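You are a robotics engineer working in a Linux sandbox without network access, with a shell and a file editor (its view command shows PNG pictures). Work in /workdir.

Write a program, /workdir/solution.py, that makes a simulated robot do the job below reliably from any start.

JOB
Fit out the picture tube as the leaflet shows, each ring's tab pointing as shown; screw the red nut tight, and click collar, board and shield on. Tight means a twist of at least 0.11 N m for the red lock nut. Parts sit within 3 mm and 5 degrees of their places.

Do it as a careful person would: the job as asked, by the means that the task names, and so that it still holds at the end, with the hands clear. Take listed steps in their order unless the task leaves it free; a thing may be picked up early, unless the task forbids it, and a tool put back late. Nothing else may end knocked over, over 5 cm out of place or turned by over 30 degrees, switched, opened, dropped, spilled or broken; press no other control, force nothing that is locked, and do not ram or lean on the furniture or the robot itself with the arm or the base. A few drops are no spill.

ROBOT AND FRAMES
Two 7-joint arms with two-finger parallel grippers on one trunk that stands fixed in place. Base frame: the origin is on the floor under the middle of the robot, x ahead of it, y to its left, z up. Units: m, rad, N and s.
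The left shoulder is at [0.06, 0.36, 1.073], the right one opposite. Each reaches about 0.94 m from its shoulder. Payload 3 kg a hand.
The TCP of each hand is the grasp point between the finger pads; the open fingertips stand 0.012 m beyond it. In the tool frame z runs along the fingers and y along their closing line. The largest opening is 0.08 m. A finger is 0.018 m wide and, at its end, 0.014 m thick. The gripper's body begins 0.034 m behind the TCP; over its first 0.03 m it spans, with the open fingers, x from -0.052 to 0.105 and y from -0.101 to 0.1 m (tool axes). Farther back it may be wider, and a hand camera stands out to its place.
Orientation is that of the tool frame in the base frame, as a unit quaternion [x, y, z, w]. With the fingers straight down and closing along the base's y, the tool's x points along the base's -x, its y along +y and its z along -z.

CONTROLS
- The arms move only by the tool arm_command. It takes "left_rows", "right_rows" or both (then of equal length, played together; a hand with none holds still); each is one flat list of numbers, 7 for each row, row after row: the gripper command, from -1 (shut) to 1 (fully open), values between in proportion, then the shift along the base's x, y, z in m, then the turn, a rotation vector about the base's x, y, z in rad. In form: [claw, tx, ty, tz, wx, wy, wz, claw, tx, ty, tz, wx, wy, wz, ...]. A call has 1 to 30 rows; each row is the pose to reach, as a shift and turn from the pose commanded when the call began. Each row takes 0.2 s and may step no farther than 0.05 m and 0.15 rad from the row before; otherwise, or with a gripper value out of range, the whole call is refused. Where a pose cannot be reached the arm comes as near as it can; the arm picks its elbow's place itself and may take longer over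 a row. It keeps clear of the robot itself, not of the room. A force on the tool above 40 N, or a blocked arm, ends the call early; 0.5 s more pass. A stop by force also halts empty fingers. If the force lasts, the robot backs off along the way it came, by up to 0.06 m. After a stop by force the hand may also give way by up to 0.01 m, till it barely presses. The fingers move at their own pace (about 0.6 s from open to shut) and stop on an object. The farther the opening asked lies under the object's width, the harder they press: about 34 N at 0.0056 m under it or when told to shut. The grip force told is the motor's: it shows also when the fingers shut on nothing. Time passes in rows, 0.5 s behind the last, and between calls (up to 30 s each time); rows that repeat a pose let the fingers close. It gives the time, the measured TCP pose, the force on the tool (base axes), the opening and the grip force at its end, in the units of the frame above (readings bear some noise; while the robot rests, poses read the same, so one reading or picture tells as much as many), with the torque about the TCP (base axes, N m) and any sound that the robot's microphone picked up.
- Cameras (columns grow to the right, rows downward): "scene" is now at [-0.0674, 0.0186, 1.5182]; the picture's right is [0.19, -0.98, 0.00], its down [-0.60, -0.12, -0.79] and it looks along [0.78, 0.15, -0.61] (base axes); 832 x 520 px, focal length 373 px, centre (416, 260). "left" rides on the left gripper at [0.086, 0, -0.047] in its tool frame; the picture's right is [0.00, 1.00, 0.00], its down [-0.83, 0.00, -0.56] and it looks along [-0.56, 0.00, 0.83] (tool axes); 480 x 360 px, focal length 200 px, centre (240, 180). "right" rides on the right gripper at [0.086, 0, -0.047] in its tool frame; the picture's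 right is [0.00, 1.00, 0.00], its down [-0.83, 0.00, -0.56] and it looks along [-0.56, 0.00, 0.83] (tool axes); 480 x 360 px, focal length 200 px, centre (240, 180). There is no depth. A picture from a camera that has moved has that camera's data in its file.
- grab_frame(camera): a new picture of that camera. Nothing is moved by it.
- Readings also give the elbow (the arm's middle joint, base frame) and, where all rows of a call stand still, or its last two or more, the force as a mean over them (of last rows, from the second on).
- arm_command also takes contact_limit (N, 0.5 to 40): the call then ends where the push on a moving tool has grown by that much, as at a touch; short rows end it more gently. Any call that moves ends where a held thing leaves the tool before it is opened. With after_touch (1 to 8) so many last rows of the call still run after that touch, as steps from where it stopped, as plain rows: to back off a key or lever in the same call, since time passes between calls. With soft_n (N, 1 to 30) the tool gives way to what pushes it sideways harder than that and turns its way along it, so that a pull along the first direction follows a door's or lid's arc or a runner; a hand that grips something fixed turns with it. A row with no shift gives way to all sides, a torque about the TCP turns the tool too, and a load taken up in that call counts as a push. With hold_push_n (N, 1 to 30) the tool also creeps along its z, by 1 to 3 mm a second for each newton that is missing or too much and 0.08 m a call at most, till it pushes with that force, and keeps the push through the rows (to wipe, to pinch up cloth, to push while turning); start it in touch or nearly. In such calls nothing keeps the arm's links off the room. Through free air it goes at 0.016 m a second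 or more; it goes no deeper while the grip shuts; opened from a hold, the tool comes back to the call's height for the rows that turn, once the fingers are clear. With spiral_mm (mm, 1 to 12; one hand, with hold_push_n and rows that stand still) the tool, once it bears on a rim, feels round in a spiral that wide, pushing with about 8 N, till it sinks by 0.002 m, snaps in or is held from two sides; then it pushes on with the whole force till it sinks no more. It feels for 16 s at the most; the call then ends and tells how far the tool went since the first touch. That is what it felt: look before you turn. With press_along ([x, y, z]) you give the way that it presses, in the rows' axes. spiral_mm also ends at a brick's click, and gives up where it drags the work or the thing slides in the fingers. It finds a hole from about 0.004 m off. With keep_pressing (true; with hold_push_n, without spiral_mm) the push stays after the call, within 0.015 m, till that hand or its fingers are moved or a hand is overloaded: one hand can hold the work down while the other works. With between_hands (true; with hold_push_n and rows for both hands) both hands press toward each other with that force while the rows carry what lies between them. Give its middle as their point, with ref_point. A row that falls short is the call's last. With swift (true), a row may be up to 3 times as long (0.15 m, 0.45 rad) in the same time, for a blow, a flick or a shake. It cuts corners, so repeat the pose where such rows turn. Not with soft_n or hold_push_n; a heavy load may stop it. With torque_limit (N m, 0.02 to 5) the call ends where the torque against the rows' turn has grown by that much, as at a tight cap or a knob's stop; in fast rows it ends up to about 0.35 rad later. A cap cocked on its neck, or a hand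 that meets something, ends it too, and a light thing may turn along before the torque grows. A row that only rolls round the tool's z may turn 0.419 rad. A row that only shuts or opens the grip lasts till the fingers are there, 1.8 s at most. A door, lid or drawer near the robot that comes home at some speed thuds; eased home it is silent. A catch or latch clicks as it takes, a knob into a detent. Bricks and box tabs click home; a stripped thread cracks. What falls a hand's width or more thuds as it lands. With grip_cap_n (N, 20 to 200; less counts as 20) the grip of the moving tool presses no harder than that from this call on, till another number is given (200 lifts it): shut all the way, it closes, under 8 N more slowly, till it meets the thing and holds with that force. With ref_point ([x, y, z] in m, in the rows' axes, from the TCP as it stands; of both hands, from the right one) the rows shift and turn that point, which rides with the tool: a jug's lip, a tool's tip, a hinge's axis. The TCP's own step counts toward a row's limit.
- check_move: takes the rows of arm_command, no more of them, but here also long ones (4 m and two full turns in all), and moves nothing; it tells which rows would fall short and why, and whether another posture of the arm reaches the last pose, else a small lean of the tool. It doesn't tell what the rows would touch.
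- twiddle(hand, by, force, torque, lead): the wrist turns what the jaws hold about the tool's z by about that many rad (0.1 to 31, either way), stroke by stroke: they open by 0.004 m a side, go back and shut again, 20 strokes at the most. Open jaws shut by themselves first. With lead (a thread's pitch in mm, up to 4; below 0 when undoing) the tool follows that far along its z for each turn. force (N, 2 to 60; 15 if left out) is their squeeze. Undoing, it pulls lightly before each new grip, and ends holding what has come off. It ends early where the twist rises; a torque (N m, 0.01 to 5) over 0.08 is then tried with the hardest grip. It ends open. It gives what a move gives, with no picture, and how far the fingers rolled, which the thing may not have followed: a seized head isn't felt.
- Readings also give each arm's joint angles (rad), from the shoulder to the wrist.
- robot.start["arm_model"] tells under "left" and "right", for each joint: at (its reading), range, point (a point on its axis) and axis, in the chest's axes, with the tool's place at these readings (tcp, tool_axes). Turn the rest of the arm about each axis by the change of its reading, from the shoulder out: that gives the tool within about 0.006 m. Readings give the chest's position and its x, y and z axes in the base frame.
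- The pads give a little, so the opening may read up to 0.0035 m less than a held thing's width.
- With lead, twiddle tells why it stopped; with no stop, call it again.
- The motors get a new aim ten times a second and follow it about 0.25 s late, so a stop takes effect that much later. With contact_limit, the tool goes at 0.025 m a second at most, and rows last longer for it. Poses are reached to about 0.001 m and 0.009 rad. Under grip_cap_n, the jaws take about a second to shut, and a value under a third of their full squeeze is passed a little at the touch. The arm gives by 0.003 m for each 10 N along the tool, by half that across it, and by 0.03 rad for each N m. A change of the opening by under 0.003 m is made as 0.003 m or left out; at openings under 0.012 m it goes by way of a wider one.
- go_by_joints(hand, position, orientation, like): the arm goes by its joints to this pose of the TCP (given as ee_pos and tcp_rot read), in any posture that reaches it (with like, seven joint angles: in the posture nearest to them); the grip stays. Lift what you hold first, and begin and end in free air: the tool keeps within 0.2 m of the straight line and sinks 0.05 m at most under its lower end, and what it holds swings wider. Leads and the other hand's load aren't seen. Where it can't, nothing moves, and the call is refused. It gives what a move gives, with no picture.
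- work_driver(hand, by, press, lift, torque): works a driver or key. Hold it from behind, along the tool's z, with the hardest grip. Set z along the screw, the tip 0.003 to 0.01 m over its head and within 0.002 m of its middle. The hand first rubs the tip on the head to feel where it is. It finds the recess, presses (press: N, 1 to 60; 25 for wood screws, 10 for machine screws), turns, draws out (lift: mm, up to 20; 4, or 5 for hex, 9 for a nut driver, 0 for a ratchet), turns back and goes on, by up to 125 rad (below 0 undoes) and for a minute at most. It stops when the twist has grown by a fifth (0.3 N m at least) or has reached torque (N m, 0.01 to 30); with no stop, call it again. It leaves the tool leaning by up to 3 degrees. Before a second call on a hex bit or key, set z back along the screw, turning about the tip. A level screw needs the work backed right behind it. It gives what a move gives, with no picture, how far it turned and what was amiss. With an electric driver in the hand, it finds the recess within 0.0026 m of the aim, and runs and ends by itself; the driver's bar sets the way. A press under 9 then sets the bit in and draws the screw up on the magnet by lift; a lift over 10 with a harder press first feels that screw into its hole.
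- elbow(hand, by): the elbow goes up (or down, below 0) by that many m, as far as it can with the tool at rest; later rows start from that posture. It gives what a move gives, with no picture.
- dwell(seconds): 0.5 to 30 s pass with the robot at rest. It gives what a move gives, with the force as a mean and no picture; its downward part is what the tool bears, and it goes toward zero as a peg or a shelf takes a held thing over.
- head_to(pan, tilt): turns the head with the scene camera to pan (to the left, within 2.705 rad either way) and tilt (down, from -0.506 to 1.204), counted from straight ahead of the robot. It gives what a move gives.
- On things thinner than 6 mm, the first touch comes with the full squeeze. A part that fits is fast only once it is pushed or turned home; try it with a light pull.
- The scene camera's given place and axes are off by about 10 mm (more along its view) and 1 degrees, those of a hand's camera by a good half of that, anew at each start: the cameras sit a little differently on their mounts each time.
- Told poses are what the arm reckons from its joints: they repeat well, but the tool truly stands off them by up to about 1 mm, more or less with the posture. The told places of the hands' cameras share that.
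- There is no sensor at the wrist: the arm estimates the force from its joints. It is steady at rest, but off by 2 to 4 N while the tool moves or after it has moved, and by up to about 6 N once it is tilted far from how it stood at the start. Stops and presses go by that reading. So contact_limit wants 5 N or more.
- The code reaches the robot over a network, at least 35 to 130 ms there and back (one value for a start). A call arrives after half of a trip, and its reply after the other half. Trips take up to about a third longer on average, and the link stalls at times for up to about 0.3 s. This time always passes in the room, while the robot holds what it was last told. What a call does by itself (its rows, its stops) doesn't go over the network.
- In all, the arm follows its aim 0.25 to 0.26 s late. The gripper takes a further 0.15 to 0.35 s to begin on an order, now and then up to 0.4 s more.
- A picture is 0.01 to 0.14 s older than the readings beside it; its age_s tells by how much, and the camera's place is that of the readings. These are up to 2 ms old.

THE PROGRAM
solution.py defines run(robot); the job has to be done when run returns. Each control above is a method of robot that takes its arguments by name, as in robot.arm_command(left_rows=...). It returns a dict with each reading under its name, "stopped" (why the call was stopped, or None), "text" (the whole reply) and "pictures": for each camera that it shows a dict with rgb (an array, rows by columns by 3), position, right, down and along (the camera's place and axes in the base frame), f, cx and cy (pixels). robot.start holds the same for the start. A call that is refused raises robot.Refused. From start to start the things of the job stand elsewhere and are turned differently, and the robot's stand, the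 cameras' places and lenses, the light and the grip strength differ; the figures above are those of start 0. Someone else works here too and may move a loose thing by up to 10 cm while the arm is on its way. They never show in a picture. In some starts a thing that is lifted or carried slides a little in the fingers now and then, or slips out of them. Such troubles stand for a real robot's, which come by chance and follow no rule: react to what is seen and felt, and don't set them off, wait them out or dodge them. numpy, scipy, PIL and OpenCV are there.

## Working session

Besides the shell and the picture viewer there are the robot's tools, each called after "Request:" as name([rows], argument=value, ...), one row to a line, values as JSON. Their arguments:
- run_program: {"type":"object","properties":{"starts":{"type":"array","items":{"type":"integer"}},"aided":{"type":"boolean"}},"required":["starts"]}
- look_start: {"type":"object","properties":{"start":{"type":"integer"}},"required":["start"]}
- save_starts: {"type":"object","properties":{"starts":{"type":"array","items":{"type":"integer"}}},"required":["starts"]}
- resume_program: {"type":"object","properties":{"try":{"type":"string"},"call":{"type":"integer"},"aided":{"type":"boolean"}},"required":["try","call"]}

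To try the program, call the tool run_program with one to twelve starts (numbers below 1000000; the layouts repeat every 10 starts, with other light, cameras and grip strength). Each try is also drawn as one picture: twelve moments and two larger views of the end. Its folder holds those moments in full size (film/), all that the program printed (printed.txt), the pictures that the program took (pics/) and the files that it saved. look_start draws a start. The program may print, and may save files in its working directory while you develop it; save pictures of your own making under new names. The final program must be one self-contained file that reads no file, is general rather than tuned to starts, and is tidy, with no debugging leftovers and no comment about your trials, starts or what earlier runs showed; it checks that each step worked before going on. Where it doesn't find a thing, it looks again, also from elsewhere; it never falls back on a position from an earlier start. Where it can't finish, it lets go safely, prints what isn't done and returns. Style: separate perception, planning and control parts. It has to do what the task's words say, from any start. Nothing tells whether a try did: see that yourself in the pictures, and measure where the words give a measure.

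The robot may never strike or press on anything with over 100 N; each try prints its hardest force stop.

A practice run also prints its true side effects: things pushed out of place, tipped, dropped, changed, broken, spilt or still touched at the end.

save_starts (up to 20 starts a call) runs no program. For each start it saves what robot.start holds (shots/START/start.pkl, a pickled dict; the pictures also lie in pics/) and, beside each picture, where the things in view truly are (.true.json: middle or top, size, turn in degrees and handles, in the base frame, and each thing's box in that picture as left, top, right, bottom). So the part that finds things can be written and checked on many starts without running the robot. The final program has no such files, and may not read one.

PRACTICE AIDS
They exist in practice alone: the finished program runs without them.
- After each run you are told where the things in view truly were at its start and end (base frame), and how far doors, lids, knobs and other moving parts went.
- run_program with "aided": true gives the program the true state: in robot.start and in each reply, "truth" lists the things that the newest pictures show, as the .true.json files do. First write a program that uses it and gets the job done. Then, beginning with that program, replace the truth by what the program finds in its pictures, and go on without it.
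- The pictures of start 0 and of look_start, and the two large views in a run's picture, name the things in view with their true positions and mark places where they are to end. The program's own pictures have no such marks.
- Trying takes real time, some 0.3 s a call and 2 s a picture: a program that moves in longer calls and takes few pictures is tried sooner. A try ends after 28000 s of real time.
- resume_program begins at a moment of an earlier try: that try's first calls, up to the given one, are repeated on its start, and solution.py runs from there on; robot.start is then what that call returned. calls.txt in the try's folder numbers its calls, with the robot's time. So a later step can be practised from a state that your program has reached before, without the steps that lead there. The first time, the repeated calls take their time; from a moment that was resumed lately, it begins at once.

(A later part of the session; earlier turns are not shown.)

```bash
cd /workdir; cat src/54_planner.py src/60_control.py
```

```text
def line(start, end, step=0.04, winding=0):
    """The rows from one tool pose to another; `winding` adds full turns to the shortest way round."""
    (yaw, lean), (end_yaw, end_lean) = yaw_and_lean(start), yaw_and_lean(end)
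    shift, turn = end[:3, 3] - start[:3, 3], wrap(end_yaw - yaw) + 2 * np.pi * winding
    count = int(max(norm(shift) / step, np.hypot(1.05 * turn, norm(end_lean - lean)) / 0.14)) + 1
    return [tool_pose(start[:3, 3] + k * shift, yaw + k * turn, lean + k * (end_lean - lean))
            for k in np.arange(1, count + 1) / count]


class Planner:
    """Chooses grasps, viewpoints and ways that keep the arms in reach and clear of the scene."""

    def __init__(self, scene, arms):
        self.scene, self.arms = scene, arms

    def clearances(self, centres, radii, without=None):
        """For each row of spheres, how far each sphere stays over the floor and from all else."""
        points = centres.reshape(-1, 3)
        over = (points[:, 2] - self.scene.floor(points)).reshape(centres.shape[:2]) - radii
        apart = self.scene.distance(points, without, np.tile(radii, len(centres)) + 0.03)
        return over, apart.reshape(centres.shape[:2]) - radii

    def rest_pose(self, arm):
        """Where an idle hand waits."""
        return tool_pose(np.r_[arm.chain.shoulder[:2] + (0.34, 0), self.scene.table.level + 0.33])

    def rate(self, arm, tools, gaps, without=None, lifts=(0.0, 0.05), costs=0.0, most=150):
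        """The cost of each tool pose with the way up from it; infinite if out of reach or in collision.

        Only the `most` poses that are easiest to reach are looked at closely.
        """
        tools = np.asarray(tools)
        costs, gaps = np.array(np.broadcast_to(costs, len(tools))), np.broadcast_to(gaps, len(tools))
        wrists = tools[:, :3, 3] - 0.2 * tools[:, :3, 2]
        costs[norm(wrists - arm.chain.shoulder) > 0.82] = np.inf
        for other in self.arms:
            costs[(norm(wrists[:, :2] - self.rest_pose(other)[:2, 3]) < 0.3) & (other is not arm)] = np.inf
        wanted = np.where(Chain.RADII > 0.02, 20 * MM, 7 * MM)
        for lift in lifts:
            chosen = np.flatnonzero(np.isfinite(costs))
            if len(chosen):
                joints, strain = arm.chain.solve(raised(tools[chosen], lift))
                costs[chosen] += strain / len(lifts)
                best = np.argsort(costs[chosen])[:most]
                costs[np.delete(chosen, best)] = np.inf
                chosen, joints = chosen[best], joints[best]
                over, apart = self.clearances(arm.chain.spheres(joints, gaps[chosen]), Chain.RADII, without)
                crowding = 3 * np.maximum(1 - apart / wanted, 0).max(1) ** 2
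                clear = (apart.min(1) > 0.7 * MM) & ((over - 3 * MM * (Chain.RADII > 0)).min(1) > -0.3 * MM)
                costs[chosen] += np.where(clear, crowding, np.inf)
        return costs

    def resting(self, part):
        """A part's pose, lifted out of the floor if it was seen slightly too low."""
        skin = apply(part.frame, part.kind.skin - UP * part.kind.bottom)
        return raised(part.frame, np.clip((self.scene.floor(skin) - skin[:, 2]).max(), 0, 4 * MM))

    def release_pose(self, kind, goal, grasp_tool):
        """The tool pose at which a part bound for its seat `goal` is let go."""
        tool = goal @ grasp_tool
        lowest = self.scene.tube.frame[2, 3] + (0.085 if kind is COIL else LOWEST_OVER_NECK)
        if kind is NUT:
            tool = raised(tool, self.scene.tube.frame[2, 3] + THREAD_START - goal[2, 3])
        return raised(tool, max(lowest - tool[2, 3], 0))

    def hover_height(self, kind, seat):
        """How far over its seat a part is lined up."""
        top = self.scene.tube.frame[2, 3] + self.scene.tube.kind.height
        return top - seat[2, 3] + {COIL: 0.055, YOKE: 0.02}.get(kind, 0.012)

    def _transfers(self, arm, part, goals, fitting, goal_costs=0.0):
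        """The ways in which an arm can bring a part to one of the `goals`."""
        frame, grasps = self.resting(part), grasps_for(part.kind, fitting)
        costs = self.rate(arm, [frame @ grasp.approach for grasp in grasps], [grasp.opening for grasp in grasps],
                          part, costs=[grasp.cost + 2 * part.misses.count(grasp) for grasp in grasps], most=400)
        best = [i for i in np.argsort(costs)[:60 if fitting else 14] if np.isfinite(costs[i])]
        pairs = list(itertools.product([grasps[i] for i in best], goals))
        if not pairs:
            return []
        costs = np.add.outer(costs[best] + 0.4 * arm.parked, np.broadcast_to(goal_costs, len(goals))).ravel()
        costs += [0.15 * abs(wrap(yaw_of(goal) - yaw_of(frame))) for _, goal in pairs]
        tools = [self.release_pose(part.kind, goal, grasp.tool) if fitting else goal @ grasp.tool for grasp, goal in pairs]
        lift = self.hover_height(part.kind, goals[0]) if fitting else 0.05
        lift -= tools[0][2, 3] - (goals[0] @ pairs[0][0].tool)[2, 3]
        gaps = [grasp.width + 6 * MM if fitting else grasp.opening for grasp, _ in pairs]
        costs = self.rate(arm, tools, gaps, part, (0.0, lift), costs, most=300)
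        return [Transfer(arm, *pair, fitting, cost) for pair, cost in zip(pairs, costs) if np.isfinite(cost)]

    def fitting(self, part):
        """The best transfer of a part straight to its seat, or None."""
        turns = np.arange(0, 2 * np.pi - 0.01, part.kind.period or 20 * DEG)
        goals = [self.scene.seat_of(part) @ upright((0, 0, 0), turn) for turn in turns]
        transfers = [transfer for arm in self.arms for transfer in self._transfers(arm, part, goals, True)]
        return min(transfers, key=lambda transfer: transfer.cost, default=None)

    def free_spots(self, arm, part):
        """Poses on the table or the ring board at which an arm may set a part down, and their costs."""
        table, radius = self.scene.table, part.kind.radius
        points = apply(table.frame, np.array(list(itertools.product(*(spread(-h, h, 0.01) for h in table.half), [0]))))
        points = points[(table.inset(points) > radius + 0.02) & (apply(inverse(table.frame), points)[:, 0] < 0.06 - radius)]
        points[:, 2] = self.scene.floor(points)
        rim = [self.scene.floor(points + (radius + 3 * MM) * heading(angle)) for angle in np.arange(8) * np.pi / 4]
        room = self.scene.distance(points + 6 * MM * UP, part) - radius
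        fitter = min(self.arms, key=lambda other: norm(self.scene.tube.frame[:3, 3] - other.chain.shoulder))
        stretch, own = (norm(points[:, :2] - some.chain.shoulder[:2]) for some in (fitter, arm))
        costs = (2 * np.maximum(1 - room / 0.05, 0) ** 2 + 2 * norm(points - part.frame[:3, 3])
                 + 40 * np.maximum(stretch - 0.74, 0) + 10 * np.maximum(own - 0.76, 0))
        costs[(np.abs(rim - points[:, 2]).max(0) > MM) | (room < 6 * MM) | (stretch > 0.79) | (own > 0.88)] = np.inf
        spots = []
        while len(spots) < 24 and np.isfinite(costs.min()):
            best = costs.argmin()
            spots.append((points[best] + MM * UP, costs[best]))
            costs[norm(points - points[best]) < 0.025] = np.inf
        turns = yaw_of(part.frame) + np.arange(12) * 30 * DEG
        return [upright(point, turn) for point, _ in spots for turn in turns], [cost for _, cost in spots for _ in turns]

    def shifting(self, part, sake=None):
        """The best transfer of a part to a free spot from where it can be fitted, or None.

        It may be shifted for the `sake` of another part, which then has to be free for fitting.
        """
        transfers = []
        for arm in self.arms:
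            goals, costs = self.free_spots(arm, part)
            transfers += self._transfers(arm, part, goals, False, costs)
        frame, tried, found = part.frame, [], []
        for transfer in sorted(transfers, key=lambda transfer: transfer.cost):
            if len(tried) < (8 if found else 40) and not any(transfer.goal is goal for goal in tried):
                tried.append(transfer.goal)
                part.frame = transfer.goal
                sequel = self.fitting(sake or part)
                if sequel:
                    found.append((transfer.cost + sequel.cost, len(found), transfer))
        part.frame = frame
        return min(found)[2] if found else None

    def awkwardness(self, part, points):
        """How hard a part would be to take at these points of the table: far off, or hemmed in."""
        stretch = np.min([norm(points[:, :2] - arm.chain.shoulder[:2]) for arm in self.arms], 0)
        room = self.scene.distance(points + 0.055 * UP, part, 0.2)
        return 30 * np.maximum(stretch - 0.74, 0) + 8 * np.maximum(1 - room / 0.13, 0) ** 2

    def dragging(self, part):
        """A Drag that brings a flat part to an easier place, or None."""
        if part.kind not in FLAT_TOPS:
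            return None
        foot = np.r_[part.frame[:2, 3], self.scene.table.level]
        shifts = np.array([length * heading(bearing * DEG)
                           for length in (0.02, 0.035, 0.05, 0.07, 0.1, 0.13) for bearing in range(0, 360, 12)])
        track = foot + np.multiply.outer(np.linspace(0, 1, 9), shifts)
        room = self.scene.distance(track.reshape(-1, 3) + 8 * MM * UP, part).reshape(track.shape[:2])
        gain = self.awkwardness(part, foot[None]) - self.awkwardness(part, track[-1])
        useful = (gain > 0.3) & (room.min(0) > min(0.9 * part.kind.radius, room[0, 0] - 2 * MM))
        useful &= self.scene.table.inset(track[-1]) > part.kind.radius
        site, found = apply(self.resting(part), UP * FLAT_TOPS[part.kind]), []
        for arm in self.arms:
            starts = self.rate(arm, shifted(PRESSES, site), 0.0, part, (0.0, 0.04), most=700)
            drags = [Drag(arm, FLAT_TOPS[part.kind], PRESSES[i], shifts[j], turn * DEG, starts[i] - 2 * gain[j] + abs(turn) / 60)
                     for i in np.argsort(starts)[:6] if np.isfinite(starts[i])
                     for j in np.flatnonzero(useful) for turn in (0, -20, 20, -40, 40)]
            for share in (1.0, 0.5, 0.25, 0.75):
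                if drags:
                    costs = self.rate(arm, [drag.tool(site, share) for drag in drags], 0.0, part, (0.0,), most=3000)
                    for drag, cost in zip(drags, costs):
                        drag.cost += cost / 2
                    drags = [drag for drag in drags if np.isfinite(drag.cost)]
            found += drags
        return min(found, key=lambda drag: drag.cost, default=None)

    def next_move(self, part):
        """The plan that brings a part to its seat, or else nearer to being fitted; None if there is none."""
        plan = self.fitting(part) or self.shifting(part)
        if plan is None or not plan.fits and plan.cost > 6:
            return self.dragging(part) or plan
        return plan

    def still_good(self, part, plan):
        """Whether a plan can be carried out with the part where it is now known to lie."""
        gap = 0.0 if isinstance(plan, Drag) else plan.opening
        return self.rate(plan.arm, [plan.start(self.resting(part))], gap, part, (0.0, 0.04))[0] < max(plan.cost, 3) + 1

    def spot_for_load(self, arm):
        """A free pose on the table for the part that an arm holds."""
        goals, costs = self.free_spots(arm, arm.load)
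        if goals:
            costs = self.rate(arm, np.array(goals) @ inverse(arm.grip), arm.gap + 12 * MM, arm.load, (2 * MM, 0.04), costs)
            if np.isfinite(costs.min()):
                return goals[costs.argmin()]
        raise Failed(f"there is no room to put the {arm.load.kind.name} down")

    @staticmethod
    def carried(part, grip):
        """The grip to reckon with in placing a part: the coil is left to droop, as it levels out on landing."""
        if part.kind is not COIL:
            return grip
        level = pose(turn=(0, np.pi, 0))
        site = apply(inverse(grip), 7.8 * MM * UP)
        return level @ upright(-7.8 * MM * UP, yaw_of(level @ grip)) @ pose(-site)

    def wrench(self, nut):
        """The arm and the upright tool pose with which the nut is turned."""
        point = apply(self.scene.tube.frame, UP * (LOWEST_OVER_NECK + 4 * MM))
        arm = min(self.arms, key=lambda arm: norm(point - arm.chain.shoulder))
        tools = np.array([tool_pose(point, yaw * DEG) for yaw in range(0, 360, 15)])
        roll = arm.chain.solve(tools)[0][:, 6] - (arm.chain.low[6] + arm.chain.high[6]) / 2
        costs = self.rate(arm, tools, 52 * MM, nut, costs=np.abs(roll))
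        if np.isinf(costs.min()):
            raise Failed("no hand gets round the nut")
        return arm, tools[costs.argmin()]

    def glances(self, arm, part, target, gap):
        """The poses from which a part is looked at on the way to a tool pose; the last lies right over that."""
        options = list(itertools.product((-35, 35, -20, 20, 0), (0.085, 0.06)))
        tools = [nudged(target, np.r_[UP * height, UP * turn * DEG]) for turn, height in options]
        costs = self.rate(arm, tools, gap, None, (0.0,), [-abs(turn) / 35 - 10 * height for turn, height in options])
        return [tools[costs.argmin()]] * bool(np.isfinite(costs.min())) + [raised(target, 0.04)]

    def viewpoint(self, arm, point, distance, bearing, pitch):
        """A tool pose from which the camera sees a point, as near as may be to the wish.

        The camera is to look along `bearing`, `pitch` away from straight down.
        """
        camera = arm.mount
        changes = np.array(list(itertools.product(np.arange(-6, 6) * 30, (-10, 0, 12, 24), (1, 1.2, 1.45, 1.75))))
        tools = []
        for turn, flatter, farther in changes:
            tool = tool_pose(point, bearing + turn * DEG, (0, np.arccos(camera[2, 2]) - pitch - flatter * DEG))
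            tools.append(tool @ pose(-camera[:3, 3] - distance * farther * camera[:3, 2]))
        costs = np.abs(changes[:, 0]) / 40 + np.abs(changes[:, 1]) / 25 + 3 * (changes[:, 2] - 1)
        costs = self.rate(arm, tools, arm.gap, arm.load, (-0.015, 0.02), costs, most=200)
        return tools[costs.argmin()] if np.isfinite(costs.min()) else None

    def _load_points(self, arm):
        """Points of the held part in the tool frame, also as they would hang if it drooped."""
        if arm.load is None:
            return np.zeros((0, 3))
        skin = arm.load.kind.skin
        points = apply(arm.grip, skin[::len(skin) // 50 + 1])
        return np.r_[points, points + np.outer(0.25 * norm(points[:, :2]), UP)]

    def _way_cost(self, arm, tools):
        """The cost of a way (the first pose is its start); infinite if it is blocked."""
        tools = np.array(tools)
        joints, strain = arm.chain.solve(tools)
        if np.isinf(strain[3:]).any() or np.abs(np.diff(joints, axis=0)).max() > 0.7:
            return np.inf
        load = self._load_points(arm)
        centres = np.concatenate([arm.chain.spheres(joints, max(arm.gap, arm.opening)),
                                  load @ tools[:, :3, :3].transpose(0, 2, 1) + tools[:, None, :3, 3]], 1)
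        radii = np.r_[Chain.RADII, np.zeros(len(load))]
        clear = np.minimum(*self.clearances(centres, radii, arm.load)).min(1)
        for other in self.arms:
            if other is not arm:
                theirs = other.chain.spheres(other.joints[None], other.gap)[0]
                apart = norm(centres[:, radii > 0.01, None] - theirs[Chain.RADII > 0.01]) - Chain.RADII[Chain.RADII > 0.01]
                clear = np.minimum(clear, (apart.min(2) - radii[radii > 0.01]).min(1) - 0.02)
        steps = np.arange(len(clear))
        ends = np.minimum(clear[0] + 4 * MM * steps, clear[-1] + 4 * MM * steps[::-1])
        if (clear < np.minimum(12 * MM, ends - 6 * MM)).any():
            return np.inf
        return len(tools) + 12 * (np.maximum(1 - clear / 0.03, 0) ** 2).sum() + 0.5 * strain[3:].sum()

    def _detour(self, arm, tool, height, pull, side=0.0, rise=1.0, lean=1.0):
        """Two stops that lead away from a tool pose.

        The first lies the share `rise` of the way up to `height` over the table.  The second lies at
        that height, drawn in toward the shoulder and to the `side`, with that share of the lean.
        """
        climb = max(self.scene.table.level + height - tool[2, 3], 0)
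        inward = unit((arm.chain.shoulder - tool[:3, 3]) * [1, 1, 0])
        tools = shifted(np.tile(raised(tool, rise * climb), (10, 1, 1)), np.outer(np.arange(10) * 0.02, inward))
        first = tools[np.argmin(arm.chain.solve(tools)[1] + 0.3 * np.arange(10))]
        position = first[:3, 3] + (1 - rise) * climb * UP + pull * inward + side * np.cross(UP, inward)
        yaw, tilt = yaw_and_lean(tool)
        return [first, tool_pose(position, yaw, lean * tilt)]

    def way(self, arm, goal):
        """Rows that take an arm from where it is to a tool pose through free air."""
        start = arm.aim
        joints = arm.chain.solve(np.array([start, goal]))[0]
        turn = wrap(yaw_and_lean(goal)[0] - yaw_and_lean(start)[0])
        winding = round((np.diff(joints[:, 0] - joints[:, 6])[0] * arm.chain.axes[0, 2] - turn) / (2 * np.pi))
        plain = [[option] * 2 for option in itertools.product((0.0, 0.12, 0.2, 0.27, 0.33, 0.39), (0.0, 0.1))]
        random = np.random.default_rng(0).uniform((0.1, -0.03, -0.12, 0, 0), (0.42, 0.2, 0.12, 1, 1), (400, 2, 5))
        best, best_cost = None, np.inf
        for number, (leave, arrive) in enumerate([*plain, *random]):
            if best and number % 40 == len(plain) and best_cost < len(best) + 0.2 * number + 12:
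                break
            stops = [start, *self._detour(arm, start, *leave), *self._detour(arm, goal, *arrive)[::-1], goal]
            rows = [row for leg, (first, second) in enumerate(zip(stops, stops[1:]))
                    if leg == 2 or norm(step_between(first, second)) > 1e-6
                    for row in line(first, second, winding=winding * (leg == 2))]
            cost = self._way_cost(arm, [start, *rows]) if len(rows) < best_cost else np.inf
            if cost < best_cost:
                best, best_cost = rows, cost
        if best is None:
            raise Failed(f"the {arm.hand} arm has no free way")
        return best


# ======================================================================================
# Control
# ======================================================================================

class Link:
    """The line to the robot; it keeps the latest readings."""

    def __init__(self, robot):
        self.robot, self.readings = robot, robot.start

    def call(self, control, **arguments):
        try:
            reply = getattr(self.robot, control)(**arguments)
        except self.robot.Refused as refusal:
            raise Failed(f"{control} was refused: {refusal}") from refusal
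        if "left_ee_pos" in reply:
            self.readings = reply
        return reply


class Arm:
    """One arm with its hand and camera.

    `aim` is the pose that it was last told, `opening` the finger gap that it was last told,
    `load` the part that it holds and `grip` that part's pose in the tool frame.
    """

    GIVE = 0.62 * MM  # how far the aim lies beyond the tool for each newton of a push

    def __init__(self, link, hand):
        self.link, self.hand = link, hand
        start = link.readings
        chest = pose(start["chest position"], Rotation.from_matrix(np.transpose(start["chest axes"])).as_rotvec())
        self.chain = Chain(start["arm_model"][hand], chest)
        self.aim, self.opening = self.tool, self.gap
        self.mount = inverse(self.tool) @ camera_pose(start["pictures"][hand])
        self.load, self.grip, self.parked = None, None, False

    def _read(self, name):
        return np.array(self.link.readings[f"{self.hand}_{name}"], float)

    @property
    def tool(self):
        return pose(self._read("ee_pos"), Rotation.from_quat(self._read("tcp_rot")).as_rotvec())

    @property
    def joints(self):
        return self._read("joint angles")

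    @property
    def gap(self):
        return float(self._read("finger_gap"))

    @property
    def force(self):
        return self._read("contact_force")

    def view(self, picture=None):
        if picture is None:
            picture = self.link.call("grab_frame", camera=self.hand)["pictures"][self.hand]
        return View(picture, self.hand, camera_pose(picture) @ inverse(self.mount), self.gap)

    def _send(self, steps, **options):
        """Plays rows, given as steps from the aim, and keeps the aim true to the arm."""
        claw = float(np.clip(self.opening / 0.04 - 1, -1, 1))
        rows = [float(number) for step in steps for number in (claw, *step)]
        reply = self.link.call("arm_command", **{f"{self.hand}_rows": rows}, **options)
        self.aim, self.parked = nudged(self.aim, steps[-1]), False
        off = step_between(self.aim, self.tool)
        if reply["stopped"] or norm(off[:3]) > 2 * MM:
            self.aim = nudged(self.aim, np.r_[off[:3], off[3:] * (1 if norm(off[3:]) > 0.02 else 0.2)])
        else:
            self.aim = nudged(self.aim, 0.15 * off)
        if self.load is not None and self.opening == 0 and ("thing left" in reply["text"] or self.gap < 3 * MM):
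            self.load.frame, self.load.lost = self.tool @ self.grip, True
            name, self.load = self.load.kind.name, None
            raise Failed(f"the {name} slipped out of the fingers")
        return reply

    def follow(self, tools, **options):
        """Goes through tool poses; returns the reason if it was stopped on the way."""
        tools = list(tools)
        while tools:
            steps, last = [], self.aim
            while tools and len(steps) < 30 and (not steps or norm(steps[-1][3:]) < 2.6):
                step = step_between(last, tools[0])
                excess = max(norm(step[:3]) / 0.048, norm(step[3:]) / 0.146)
                last = nudged(last, step / np.ceil(excess)) if excess > 1 else tools.pop(0)
                steps.append(step_between(self.aim, last))
            reply = self._send(steps, **options)
            off = step_between(last, self.tool)
            if reply["stopped"] or norm(off[:3]) > 0.012 or norm(off[3:]) > 0.08:
                return reply["stopped"] or "it fell short"
        return None

    def travel(self, tools):
        """Goes through tool poses in free air and comes to rest."""
        trouble = self.follow([*tools, tools[-1]])
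        if trouble:
            raise Failed(f"the {self.hand} arm did not get through ({trouble})")

    def move(self, tool, step=0.04):
        self.travel(line(self.aim, tool, step))

    def settle(self, tool):
        """Goes to a pose close by, as exactly as it can."""
        self.move(tool)
        for _ in range(2):
            off = step_between(self.tool, tool)
            if norm(off[:2]) < 0.3 * MM and norm(off[3:]) < 0.5 * DEG:
                break
            self._send([0.7 * off] * 2)

    def feel(self, shift, limit=6):
        """Goes slowly by `shift`; returns whether it stopped at a touch."""
        return self.follow(line(self.aim, shifted(self.aim, shift), 5 * MM), contact_limit=limit) is not None

    def set_fingers(self, opening):
        self.opening = opening
        self._send([np.zeros(6)] * 2)
        if opening > 0:
            self.load = None

    def press(self, force, tools=None, **options):
        """Pushes straight down for two seconds or while going through poses, then eases off."""
        steps = [step_between(self.aim, tool) for tool in tools] if tools else [np.zeros(6)] * 10
        reply = self._send(steps, hold_push_n=force, press_along=[0, 0, -1], **options)
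        if not reply["stopped"]:
            self._send([np.r_[UP * self.GIVE * self.force[2] * share, 0, 0, 0] for share in (0.5, 0.9, 0.9)])
        return reply["text"]

    def twist(self, angle, torque):
        """Screws on what lies between the jaws; returns whether the torque was met, and the angle rolled."""
        reply = self.link.call("twiddle", hand=self.hand, by=angle, force=15, torque=torque, lead=1.0)
        self.aim, self.opening = self.tool, self.gap
        return "rose to the torque" in reply["text"], float(reply.get("fingers rolled", 0))

    def raise_elbow(self):
        """Brings the elbow back up, where the planner expects it, if it has swung aside."""
        if abs(self.joints[2]) > 0.3:
            self.link.call("elbow", hand=self.hand, by=0.15)
```

```bash
cd /workdir; cat src/70_job.py dbg.py; cat mk.sh build.sh
```

```text
# ======================================================================================
# The job
# ======================================================================================

# Where the cameras look in a survey: a point of the table (from its middle, toward the back
# and to the left), the turn of the view from the arm's direction, and its pitch from straight down.
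STATIONS = {"right": ((-0.12, -0.46, -40, 9), (-0.02, -0.40, 10, 34), (-0.16, -0.30, 40, 5), (-0.05, -0.18, -10, 24)),
            "left": ((0.02, -0.02, 10, 24), (-0.14, 0.02, -40, 5), (0.04, 0.21, -10, 34), (-0.13, 0.26, 45, 9))}


class Job:
    """Fits the parts one by one, and looks before and after each step."""

    def __init__(self, robot):
        self.link = Link(robot)
        self.arms = [Arm(self.link, hand) for hand in HANDS]
        self.calibration = Calibration()
        self.scene = self.planner = None

    # Getting about and looking

    def look(self, arm):
        view = arm.view()
        self.calibration.correct(view)
        return view

    def go(self, arm, tool):
        """Takes an arm to a tool pose, with the other one out of the way."""
        for other in self.arms:
            if other is not arm:
                self.park(other)
        arm.travel(self.planner.way(arm, tool))
        arm.raise_elbow()

    def park(self, arm):
        if not arm.parked:
            arm.travel(self.planner.way(arm, self.planner.rest_pose(arm)))
            arm.parked = True

    def look_at(self, arm, point, distance, turn, pitch):
        """A view of a point, in a list that is empty if the arm cannot get one."""
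        tool = self.planner.viewpoint(arm, point, distance, arm.chain.bearing(point) + turn * DEG, pitch * DEG)
        if tool is None:
            return []
        self.go(arm, tool)
        return [self.look(arm)]

    def nearest_arm(self, point):
        return min(self.arms, key=lambda arm: norm(point - arm.chain.shoulder))

    def tour(self, turn=0):
        """Views of the whole table."""
        return [view for arm in self.arms[::-1] for x, y, bearing, pitch in STATIONS[arm.hand]
                for view in self.look_at(arm, apply(self.scene.table.frame, np.array([x, y, 0])), 0.39, bearing + turn, pitch)]

    def survey(self):
        """Finds how the cameras sit, the table, and all that is on it."""
        calibration = self.calibration
        for arm in self.arms:
            calibration.add(arm.view(self.link.robot.start["pictures"][arm.hand]))
        for arm, side in zip(self.arms, (1, -1)):
            start = arm.aim[:3, 3] + 0.015 * UP
            for turn, lean, ahead in ((35, 25, 0.0), (-35, 0, 0.03)):
                arm.move(tool_pose(start + (ahead, 0, 0), side * turn * DEG, (0, lean * DEG)))
                calibration.add(arm.view())
        if not calibration.solve():
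            raise Failed("the cameras show too little to get their bearings")
        self.scene = Scene(find_table(calibration.views, calibration.points))
        self.planner = Planner(self.scene, self.arms)
        for turn in (0, 25, -25):
            for view in self.tour(turn):
                calibration.add(view)
            calibration.solve()
            self.scene.table = find_table(calibration.views, calibration.points)
            find_things(self.scene, self.scene.things, calibration.views, self.scene.table)
            if not any(thing.lost for thing in self.scene.things):
                break
        if self.scene.tube.lost:
            raise Failed("the tube was not found")
        bodies = self.scene.others()
        leaflet = find_leaflet(calibration.views, calibration.points, self.scene.table, bodies)
        self.scene.fixtures = [leaflet] if leaflet else []
        self.scene.clutter = Clutter(calibration.views, self.scene.table, bodies + self.scene.fixtures)

    def find(self, thing):
        """Looks for a lost thing: round its last place first, then all over the table."""
        scene = self.scene
        if thing.frame is not None:
            area, views = scene.table.around(thing.frame[:3, 3], 0.16), []
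            for turn, pitch in ((-35, 15), (35, 25)):
                views += self.look_at(self.nearest_arm(area.frame[:3, 3]), area.frame[:3, 3], 0.3, turn, pitch)
            if views:
                find_things(scene, [thing], views, area)
        for turn in (0, 30):
            if thing.lost:
                views = self.tour(turn)
                for other in scene.things:
                    other.lost = True
                find_things(scene, scene.things, views, scene.table)
        if thing.lost:
            raise Failed(f"the {thing.kind.name} was not found")

    def gauge_tube(self):
        """Measures the tube closely from three sides."""
        top = apply(self.scene.tube.frame, 0.17 * UP)
        for _ in range(2):
            if self.scene.tube.lost:
                self.find(self.scene.tube)
            views = [view for turn in (60, 0, -60) for view in self.look_at(self.nearest_arm(top), top, 0.19, turn, 34)]
            track_tube(self.scene, views, 3 * MM)
            if not self.scene.tube.lost:
                return
        raise Failed("the tube does not show where it stood")

    # Taking and setting down

    def hover(self, arm, part, target, opening):
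        """Goes to just over the tool pose `target`, and measures the part from two sides on the way."""
        arm.opening, views = opening, []
        for tool in self.planner.glances(arm, part, target, opening):
            self.go(arm, tool)
            views.append(self.look(arm))
        confirm(self.scene, part, views)

    def approach(self, part, plan_for):
        """Hovers over a part till the pictures bear out the plan that `plan_for` makes; returns that plan."""
        plan, target = None, None
        for _ in range(6):
            if part.lost:
                self.find(part)
            if plan is None or not self.planner.still_good(part, plan):
                plan = plan_for(part)
            if plan is None:
                return None
            wanted = plan.start(self.planner.resting(part))
            if target is not None and close(wanted, target, 12 * MM, 20 * DEG) and not plan.arm.parked:
                return plan
            target = wanted
            self.hover(plan.arm, part, target, plan.opening)
            if part.lost:
                plan = target = None
        raise Failed(f"the {part.kind.name} does not show clearly enough to be taken")

    def take(self, part, plan):
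        """Grips a part from the hover over it, and lifts it."""
        arm, grasp, scene = plan.arm, plan.grasp, self.scene
        frame = self.planner.resting(part)
        target = plan.start(frame)
        tips = apply(target, fingertips(arm.opening))
        room = (tips[:, 2] - scene.floor(tips)).min()
        arm.move(raised(target, 0.025))
        arm.settle(arm.aim)
        by_touch = room < 2.5 * MM
        touched = self.sink(arm, target[2, 3] - (room + 4 * MM) * by_touch)
        if touched and arm.tool[2, 3] > target[2, 3] + 2.5 * MM:
            part.misses.append(grasp)
            raise Failed(f"the fingers met something on the way to the {part.kind.name}")
        if touched and by_touch:
            frame = raised(frame, arm.tool[2, 3] + room - target[2, 3])
            arm.move(raised(arm.aim, max(room, 0.5 * MM)))
        arm.set_fingers(0)
        if not -5 * MM < arm.gap - grasp.width < 2.5 * MM:
            part.misses.append(grasp)
            arm.set_fingers(grasp.opening)
            raise Failed(f"the fingers did not close on the {part.kind.name}")
        arm.load, part.views = part, []
        arm.grip = squared(inverse(arm.tool) @ frame, grasp, part.kind)
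        arm.move(raised(arm.aim, 0.012), 0.006)
        arm.move(raised(arm.aim, 0.035), 0.02)
        self.check_grip(arm, self.look(arm))

    def sink(self, arm, level):
        """Lowers the tool gently to a level; returns whether something stopped it."""
        return arm.feel((level - arm.aim[2, 3]) * UP)

    def check_grip(self, arm, view):
        grip = held_pose(self.scene, arm.load, arm.grip, view)
        if grip is not None:
            arm.grip = grip
        arm.load.frame = arm.tool @ arm.grip

    def let_go(self, arm):
        """Opens the fingers a little and lifts the hand off the part."""
        part = arm.load
        part.frame = arm.tool @ arm.grip
        arm.set_fingers(min(arm.gap + 12 * MM, 80 * MM))
        self.back_off(arm)

    def back_off(self, arm):
        arm.move(raised(arm.aim, 0.045), 0.015)

    def set_down(self, arm, goal):
        """Puts the held part down at a free spot."""
        part = arm.load
        self.go(arm, raised(goal, 0.03) @ inverse(arm.grip))
        self.check_grip(arm, self.look(arm))
        arm.move(raised(goal, 0.015) @ inverse(arm.grip))
        arm.feel(-0.025 * UP)
        arm.move(raised(arm.aim, 0.3 * MM))
        self.let_go(arm)
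        part.frame = upright(np.r_[part.frame[:2, 3], goal[2, 3] - MM], yaw_of(part.frame))

    def drag(self, part, plan):
        """Slides a part along the table under the shut fingertips."""
        arm, start = plan.arm, plan.start(self.planner.resting(part))
        arm.move(raised(start, 0.02))
        arm.set_fingers(0)
        if self.sink(arm, start[2, 3] - 8 * MM) and arm.tool[2, 3] < start[2, 3] + 6 * MM:
            site = apply(arm.aim @ inverse(plan.tool(np.zeros(3), 0)), np.zeros(3))
            shares = np.linspace(0, 1, max(int(norm(plan.shift) / (5 * MM)), 8) + 1)
            arm.press(8, [plan.tool(site, share) for share in (0, *shares)])
            part.frame = shifted(part.frame, plan.shift)
        part.lost, part.views = True, []
        self.back_off(arm)

    def carry_off(self, part, plan):
        if isinstance(plan, Drag):
            self.drag(part, plan)
        else:
            self.take(part, plan)
            self.set_down(plan.arm, plan.goal)

    def clear(self, part):
        """Takes away what lies on a part."""
        for _ in range(4):
            for other in self.scene.burdens(part)[:1]:
                plan = self.approach(other, lambda other: self.planner.shifting(other, part))
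                if plan:
                    self.carry_off(other, plan)

    def bring_near(self, part):
        """Shifts a part till an arm can take it straight to its seat."""
        for _ in range(6):
            if part.lost:
                self.find(part)
            plan = None if self.planner.fitting(part) else self.approach(part, self.planner.next_move)
            if plan is None or plan.fits:
                return
            self.carry_off(part, plan)

    # Fitting

    def line_up(self, arm, goal):
        """Holds the part over its seat; returns the seat and the tool pose at which to let go."""
        part, planner = arm.load, self.planner
        turn = inverse(self.scene.seat_of(part)) @ goal
        self.go(arm, raised(goal, planner.hover_height(part.kind, goal)) @ inverse(planner.carried(part, arm.grip)))
        view = self.look(arm)
        self.check_grip(arm, view)
        track_tube(self.scene, [view], 1 * MM)
        if self.scene.tube.lost:
            raise Failed("the tube does not show where it stood")
        goal = self.scene.seat_of(part) @ turn
        tool = inverse(planner.carried(part, arm.grip))
        release = planner.release_pose(part.kind, goal, tool)
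        if np.isinf(planner.rate(arm, [raised(release, 1.5 * MM)], arm.gap, part, (0.0,))[0]):
            raise Failed(f"the {part.kind.name} sits badly in the fingers")
        arm.settle(raised(goal, planner.hover_height(part.kind, goal) - 5 * MM) @ tool)
        return goal, release

    def put_on(self, arm, release):
        """Lowers the held part over the neck, clicks it on if it is of that sort, and lets go."""
        kind, level = arm.load.kind, release[2, 3]
        touched = self.sink(arm, level - (0 if kind in (SPACER, *RINGS) else 4 * MM))
        early = arm.tool[2, 3] - level
        if kind is not COIL and touched and early > LATEST_TOUCH.get(kind, 3 * MM):
            arm.press(15 if kind in CLICKING else 8, spiral_mm=4)
            self.sink(arm, level)
        clicked = kind in CLICKING and "snap" in arm.press(29)
        self.let_go(arm)
        return clicked

    def inspect(self, arm, part, goal):
        """Looks where a part has ended up on the tube; returns whether that is its place."""
        views = [self.look(arm)]
        for turn in (-45, 45, None):
            frame = fitted_pose(self.scene, part, goal, views)
            if turn is None or frame is not None and misfit(part, frame, goal) < 0.75:
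                break
            views += self.look_at(arm, goal[:3, 3], 0.12 + 1.5 * part.kind.radius, turn, 40)
        part.lost = frame is None
        if frame is not None:
            part.frame, part.views = frame, views
        return frame is not None and misfit(part, frame, goal) < 0.75

    def tighten(self, nut):
        """Screws the nut down the sleeve till it is tight."""
        arm, tool = self.planner.wrench(nut)
        arm.opening = 52 * MM
        self.go(arm, raised(tool, 0.045))
        track_tube(self.scene, [self.look(arm)], 1 * MM)
        tool = placed_at(tool, np.r_[self.scene.tube.frame[:2, 3], tool[2, 3]])
        arm.settle(raised(tool, 0.035))
        if self.sink(arm, tool[2, 3]):
            raise Failed("the fingers did not get round the nut")
        tight, _ = arm.twist(22, 0.22)
        self.back_off(arm)
        return tight

    def attempt(self, part):
        """One try to fit a part; returns whether it is in place."""
        self.clear(part)
        self.bring_near(part)
        plan = self.approach(part, self.planner.fitting)
        if plan is None:
            raise Failed(f"the {part.kind.name} is out of reach")
        self.take(part, plan)
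        goal, release = self.line_up(plan.arm, plan.goal)
        fast = self.put_on(plan.arm, release) or part.kind not in CLICKING
        arm = plan.arm
        if part.kind is NUT:
            fast = self.tighten(part)
            arm = next(arm for arm in self.arms if not arm.parked)
        return self.inspect(arm, part, goal) and fast

    def recover(self):
        """Frees the hands after a step that failed."""
        for arm in self.arms:
            if not arm.parked:
                arm.follow(line(arm.aim, raised(arm.aim, 0.04), 0.01))
            if arm.load is not None:
                self.set_down(arm, self.planner.spot_for_load(arm))

    def fit(self, part):
        for tries_left in range(5, -1, -1):
            try:
                if self.scene.tube.lost:
                    self.gauge_tube()
                if part.lost:
                    self.find(part)
                if self.attempt(part):
                    return self.scene.mount(part)
                raise Failed(f"the {part.kind.name} is not in its place")
            except Failed:
                self.recover()
                if not tries_left:
                    raise

    def run(self):
        self.survey()
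        self.gauge_tube()
        board = next(part for part in self.scene.parts if part.kind is BOARD)
        for part in self.scene.parts:
            self.fit(part)
            if part.kind in (COIL, YOKE):
                self.bring_near(board)
        for arm in self.arms:
            self.park(arm)


def run(robot):
    job = Job(robot)
    try:
        job.run()
    except Failed as trouble:
        print(f"Stopped: {trouble}.")


# ---- development wrapper (never in the final file) ----
import pickle, time as _time, sys as _sys, traceback as _tb
np.set_printoptions(precision=1, suppress=True, linewidth=200)
_TN = {'tube': 'picture tube', 'coil': 'blue degaussing coil', 'yoke': 'deflection yoke', 'purple ring': 'purple magnet ring', 'green ring': 'green magnet ring', 'yellow ring': 'yellow magnet ring', 'spacer': 'white spacer', 'nut': 'red lock nut', 'collar': 'steel neck collar', 'board': 'brown neck board', 'shield': 'tin shield', 'ring board': 'ring board'}
class _D: truth = []; n = 0; t = 0; calls = 0; log = None; job = None; depth = 0
def _log(*a):
    if _D.log is None: _D.log = open('log.txt', 'w')
    print('%4.0f c%-3d' % (_D.t, _D.calls) + ' ' * _D.depth, *a, file=_D.log, flush=True)
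def _err(kind, frame):
    if frame is None: return 'None'
    T = [t for t in _D.truth or [] if t['name'] == _TN[kind.name]]
    s = '%s y%.0f t%.0f' % (np.round(frame[:3, 3] * 1000, 1).tolist(), yaw_of(frame) / DEG, tilt_of(frame) / DEG)
    if not T: return s
    lo, hi = kind.skin.min(0), kind.skin.max(0); m = (lo + hi) / 2
    if kind.name == 'yoke': m = np.array([0, 0, 0.035])
    if kind.name == 'tube': m = np.array([0, 0, 0.108])
    c = apply(frame, m); t = min(T, key=lambda t: norm(t['centre'] - c))
    return s + ' ERR %s yaw %.0f tilt %d' % ((c - t['centre']) * 1000, wrap(yaw_of(frame) - (t['yaw'] - 90) * DEG, kind.period) / DEG if kind.period else 0, t['tilt'])
_call = Link.call
def _c(self, control, **a):
    r = _call(self, control, **a); _D.calls += 1; _D.t = r.get('time', _D.t)
    if control == 'grab_frame': _D.truth = r.get('truth')
    else:
        h = a.get('hand') or ('left' if 'left_rows' in a else 'right')
        x = [l[:120].replace('the force on the tool changed by as much as was asked', 'TOUCH').split('; the commanded')[0] for l in r['text'].split('\n') if not l.startswith(('left_', 'right_', 'time', 'chest', 'head'))]
        o = {k: v for k, v in a.items() if not k.endswith('rows') and k not in ('press_along', 'hand')}
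        if x or o: _log(' ', h[0], control[:7], o, np.round(np.array(r[h + '_ee_pos']) * 1000, 1).tolist(), 'F', r[h + '_contact_force'], 'gap', r[h + '_finger_gap'], 'J3', r[h + '_joint angles'][2], x)
    return r
Link.call = _c
_view = Arm.view
def _v(self, picture=None):
    v = _view(self, picture); _D.n += 1; v.n = _D.n
    pickle.dump((dict(rgb=v.rgb, f=v.focal, cx=240., cy=180., position=v.told[:3, 3], right=v.told[:3, 0], down=v.told[:3, 1], along=v.told[:3, 2]), v.hand, v.tool, v.gap, _D.truth), open('v%03d.pkl' % _D.n, 'wb'))
    return v
Arm.view = _v
def _state():
    j = _D.job; sc = j.scene
    return dict(mount=j.calibration.mount, tint=j.calibration.tint, table=(sc.table.frame, sc.table.half), frames=[None if t.frame is None else t.frame.copy() for t in [sc.tube, sc.tray, *sc.parts]], loose=[p in sc.loose for p in sc.parts], lost=[t.lost for t in [sc.tube, sc.tray, *sc.parts]])
def _wrap(name, before, after):
    f = globals()[name]
    def g(*a, **k):
        b = before(*a, **k); st = _state(); t0 = _time.process_time(); _D.fits = []; r = f(*a, **k)
        pickle.dump((st, b), open('%s%03d.pkl' % (name, _D.n), 'wb'))
        _log(name, 'v%d' % _D.n, after(r, *a, **k), '|', ' '.join('%.2f/%.2f' % x for x in _D.fits[:8])); return r
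    globals()[name] = g
_fit = Fit.__init__
def _fi(self, *a, **k): _fit(self, *a, **k); _D.fits.append((self.score, self.support))
Fit.__init__ = _fi; _D.fits = []
_ix = lambda p: _D.job.scene.parts.index(p)
_wrap('confirm', lambda sc, p, vs: (_ix(p), [v.n for v in vs], [v.n for v in p.views]), lambda r, sc, p, vs: '%s %s%s' % (p.kind.name, _err(p.kind, p.frame), ' LOST' * p.lost))
_wrap('held_pose', lambda sc, p, g, v: (_ix(p), g, v.n), lambda r, sc, p, g, v: '%s %s d%s' % (p.kind.name, _err(p.kind, v.tool @ (g if r is None else r)), 'NONE' if r is None else step_between(g, r) / np.repeat([MM, DEG], 3)))
_wrap('track_tube', lambda sc, vs, sl, *a: ([v.n for v in vs], sl), lambda r, sc, *a: _err(sc.tube.kind, sc.tube.frame) + ' LOST' * sc.tube.lost)
_wrap('fitted_pose', lambda sc, p, g, vs: (_ix(p), g, [v.n for v in vs]), lambda r, sc, p, g, vs: '%s %s off%s' % (p.kind.name, _err(p.kind, r), '' if r is None else step_between(g, r) / np.repeat([MM, DEG], 3)))
_wrap('find_things', lambda sc, th, vs, ar: ([v.n for v in vs], (ar.frame, ar.half), [t.kind.name for t in th]), lambda r, sc, th, vs, ar: '; '.join('%s %s' % (t.kind.name, 'LOST' if t.lost else np.round(t.frame[:3, 3] * 1000).astype(int).tolist()) for t in th))
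def _step(name):
    f = getattr(Job, name)
    def g(self, *a):
        d = []
        for x in a:
            if isinstance(x, Part): d.append(x.kind.name)
            if isinstance(x, Transfer): d.append('%s yaw %.0f lean %.0f cost %.1f goal %s' % (x.arm.hand, x.grasp.yaw / DEG, x.grasp.lean / DEG, x.cost, np.round(x.goal[:3, 3], 3).tolist()))
            if isinstance(x, Drag): d.append('%s shift %s turn %.0f' % (x.arm.hand, x.shift * 1000, x.turn / DEG))
        _log(name.upper(), *d); _D.depth += 1
        try: return f(self, *a)
        except Failed as e:
            if not hasattr(e, 'seen'): e.seen = 1; _log('FAILED', e); print('%.0f %s: %s' % (_D.t, name, str(e)[:110]))
            raise
        finally: _D.depth -= 1
    setattr(Job, name, g)
for _n in ('survey', 'find', 'gauge_tube', 'take', 'set_down', 'drag', 'line_up', 'put_on', 'tighten', 'attempt', 'recover', 'fit', 'approach'):
    if hasattr(Job, _n): _step(_n)
_init = Job.__init__
def _i(self, robot): _D.job = self; _init(self, robot); pickle.dump(robot.start, open('start.pkl', 'wb'))
Job.__init__ = _i
_sv = Job.survey
def _s(self):
    _sv(self); sc = self.scene
    pickle.dump(((sc.table.frame, sc.table.half), (sc.clutter.corner, np.float16(sc.clutter.grid)), [(b.frame, b.kind.shape[0].low, b.kind.shape[0].high) for b in sc.fixtures]), open('room.pkl', 'wb'))
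Job.survey = _s
_run = run
def run(robot):
    t0 = _time.process_time()
    try: _run(robot)
    except Exception: print(_tb.format_exc()[-900:])
    print('cpu %.0f views %d loose %s' % (_time.process_time() - t0, _D.n, [p.kind.name for p in _D.job.scene.loose]))
#!/bin/bash
cd /workdir && ./build.sh && cat lib.py dbg.py > solution.py && python3 -c "import solution"
#!/bin/bash
cd /workdir && cat src/*.py > lib.py && python3 -c "import lib"
```

```bash
cd /workdir; ./mk.sh; cat tools.py
```

```text
import pickle, json, numpy as np, cv2
from PIL import Image
def load(s):
    return pickle.load(open(f'/workdir/shots/{s}/start.pkl','rb'))
def truth(s):
    out=[]
    seen=set()
    for c in ('scene','left','right'):
        for t in json.load(open(f'/workdir/shots/{s}/pics/000_{c}.true.json'))['things']:
            k=(t['name'],tuple(t['centre']))
            if k not in seen:
                seen.add(k); out.append(t)
    return out
def grid(ims,nc):
    h=max(i.shape[0] for i in ims); w=max(i.shape[1] for i in ims)
    nr=(len(ims)+nc-1)//nc
    G=np.zeros((nr*h,nc*w,3),np.uint8)
    for k,i in enumerate(ims):
        if i.ndim==2: i=np.dstack([i]*3)
        G[(k//nc)*h:(k//nc)*h+i.shape[0],(k%nc)*w:(k%nc)*w+i.shape[1]]=i
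    return G
def save(n,im): Image.fromarray(np.asarray(im).astype(np.uint8)).save(f'/workdir/v/{n}.png')
def up(im,k): return cv2.resize(im,None,fx=k,fy=k,interpolation=cv2.INTER_CUBIC)
def pk(run,n):
    import glob
    d=glob.glob(f'/workdir/runs/{run}*')[0] if not str(run).startswith('/') else run
    return pickle.load(open(f'{d}/{n}.pkl','rb'))
def rect(pic,o,ex,ey,w,h,res):
    # sample plane o+ u*ex + v*ey, u in [0,w], v in [0,h]
    u,v=np.meshgrid(np.arange(int(w/res))*res,np.arange(int(h/res))*res)
    P=np.array(o)+u[...,None]*np.array(ex)+v[...,None]*np.array(ey)-pic['position']
    z=P@pic['along']
    x=pic['cx']+pic['f']*(P@pic['right'])/z-0.5; y=pic['cy']+pic['f']*(P@pic['down'])/z-0.5
    return cv2.remap(pic['rgb'],x.astype(np.float32),y.astype(np.float32),cv2.INTER_CUBIC)
def ray(pic,u,v):
    d=pic['along']+(u+0.5-pic['cx'])/pic['f']*pic['right']+(v+0.5-pic['cy'])/pic['f']*pic['down']
    return d/np.linalg.norm(d)
def tri(obs):
    A=np.zeros((3,3)); b=np.zeros(3)
    for pic,u,v in obs:
        d=ray(pic,u,v); M=np.eye(3)-np.outer(d,d); A+=M; b+=M@pic['position']
    return np.linalg.solve(A,b)
def proj(pic,P):
    P=np.asarray(P,float)-pic['position']; z=P@pic['along']
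    return np.stack([pic['cx']+pic['f']*(P@pic['right'])/z-0.5,pic['cy']+pic['f']*(P@pic['down'])/z-0.5],-1)
def ruled(pic,c,ex,ey,w,h,res=0.0002,lab=(0,0),step=0.01,gain=1.0):
    "view of the plane through c; ex right, ey up; ticks in mm"
    ex=np.array(ex,float); ey=np.array(ey,float)
    im=rect(pic,np.array(c)-ex*w/2+ey*h/2,ex,-ey,w,h,res)
    im=(255*(im/255.)**(1/gain)).astype(np.uint8).copy()
    H,W=im.shape[:2]
    xs=np.arange(np.ceil((lab[0]-w/2)/step),(lab[0]+w/2)/step)*step; ys=np.arange(np.ceil((lab[1]-h/2)/step),(lab[1]+h/2)/step)*step
    for x in xs:
        u=int(round((x-lab[0]+w/2)/res)); cv2.putText(im,'%d'%round(x*1000),(u-8,12),0,0.38,(0,255,255),1)
        for y in ys:
            v=int(round((lab[1]+h/2-y)/res)); cv2.line(im,(u-2,v),(u+2,v),(0,255,255),1); cv2.line(im,(u,v-2),(u,v+2),(0,255,255),1)
    for y in ys:
        v=int(round((lab[1]+h/2-y)/res)); cv2.putText(im,'%d'%round(y*1000),(0,v+4),0,0.38,(0,255,255),1)
    return im
def side(pic,c,w,h,res=0.0002,z0=0.86,**k):
    d=np.array(c)-pic['position']; d[2]=0; d/=np.linalg.norm(d)
    return ruled(pic,c,[d[1],-d[0],0],[0,0,1],w,h,res,lab=(0,c[2]-z0),**k)
def top(pic,c,w,h,res=0.0002,yaw=-90,**k):
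    a=np.radians(yaw)
    return ruled(pic,c,[np.cos(a),np.sin(a),0],[-np.sin(a),np.cos(a),0],w,h,res,**k)
def survey(s):
    d='/workdir/runs/%s_start%d'%('013' if s in(17,18) else '014',s)
    st=pickle.load(open(d+'/start.pkl','rb'))
    out=[dict(pic=st['pictures'][h],read=st,hand=h,name='s'+h[0]) for h in('left','right')]
    for n in 'a0 a1 b0 b1 b2 b3'.split():
        for h in('left','right'):
            out.append(dict(pk(d,n+h[0]),hand=h,name=n+h[0]))
    return st,out
def mkview(v,hand=None):
    import lib
    from scipy.spatial.transform import Rotation
    h=hand or v['hand']; r=v['read']
    return lib.View(v['pic'],h,lib.pose(r[h+'_ee_pos'],Rotation.from_quat(r[h+'_tcp_rot']).as_rotvec()),r[h+'_finger_gap'])
def calview(p):
    import lib
    v=lib.View(p,'left',np.eye(4),0.08); return v
def overlay(v,bodies,k=3,half=None,col=(0,255,255),im=None,sp=0.0015):
    import lib
    im=up(v.rgb,k).copy() if im is None else im; allp=[]
    for shape,T in bodies:
        for s in shape:
            P=lib.apply(T,s.edges(lib.apply(lib.inverse(T),v.eye),sp)[0]); d=lib.norm(P-v.eye)
            r,_,_=lib.cast([lib.Body(lib.Kind('x',a),b) for a,b in bodies],v.eye,(P-v.eye)/d[:,None]); P=P[r>d-0.0015]
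            q=(v.project(P)[0]+0.5)*k-0.5; allp.append(q)
            for x,y in q:
                if 0<=x<im.shape[1]-1 and 0<=y<im.shape[0]-1: im[int(round(y)),int(round(x))]=col
    q=np.concatenate(allp); c=(q.min(0)+q.max(0))/2
    if half is None: return im
    return cv2.getRectSubPix(im,(2*half,2*half),(float(round(c[0]))+.5,float(round(c[1]))+.5))
def tpose(t,kind):
    import lib
    c=np.array(t['centre']); yaw=np.radians(t['yaw']-90); T=lib.upright(c,yaw)
    lo,hi=kind.skin.min(0),kind.skin.max(0); m=(lo+hi)/2
    if kind.name=='yoke': m=np.array([0,0,0.035])
    return T@lib.pose(-m)
def KINDS():
    import lib
    return {'picture tube':lib.TUBE,'blue degaussing coil':lib.COIL,'deflection yoke':lib.YOKE,'purple magnet ring':lib.PURPLE,'green magnet ring':lib.GREEN,'yellow magnet ring':lib.YELLOW,'white spacer':lib.SPACER,'red lock nut':lib.NUT,'steel neck collar':lib.COLLAR,'brown neck board':lib.BOARD,'tin shield':lib.SHIELD,'ring board':lib.TRAY}
def calibrated(s):
    import lib
    st,V=survey(s); c=lib.Calibration(); views=[mkview(v) for v in V]
    for v in views: c.add(v)
    c.solve(); return st,views,c
def closeup(p,hand='left',gap=0.08,tint=None):
    import lib
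    v=lib.View(p,hand,np.eye(4),gap)
    m=np.eye(4); m[:3,:3]=np.array([[0,1,0],[-0.8268,0,-0.5625],[-0.5625,0,0.8268]]).T; m[:3,3]=[0.086,0,-0.047]
    v.tool=v.told@np.linalg.inv(m); v.balance(v.finger_tint()); return v
```

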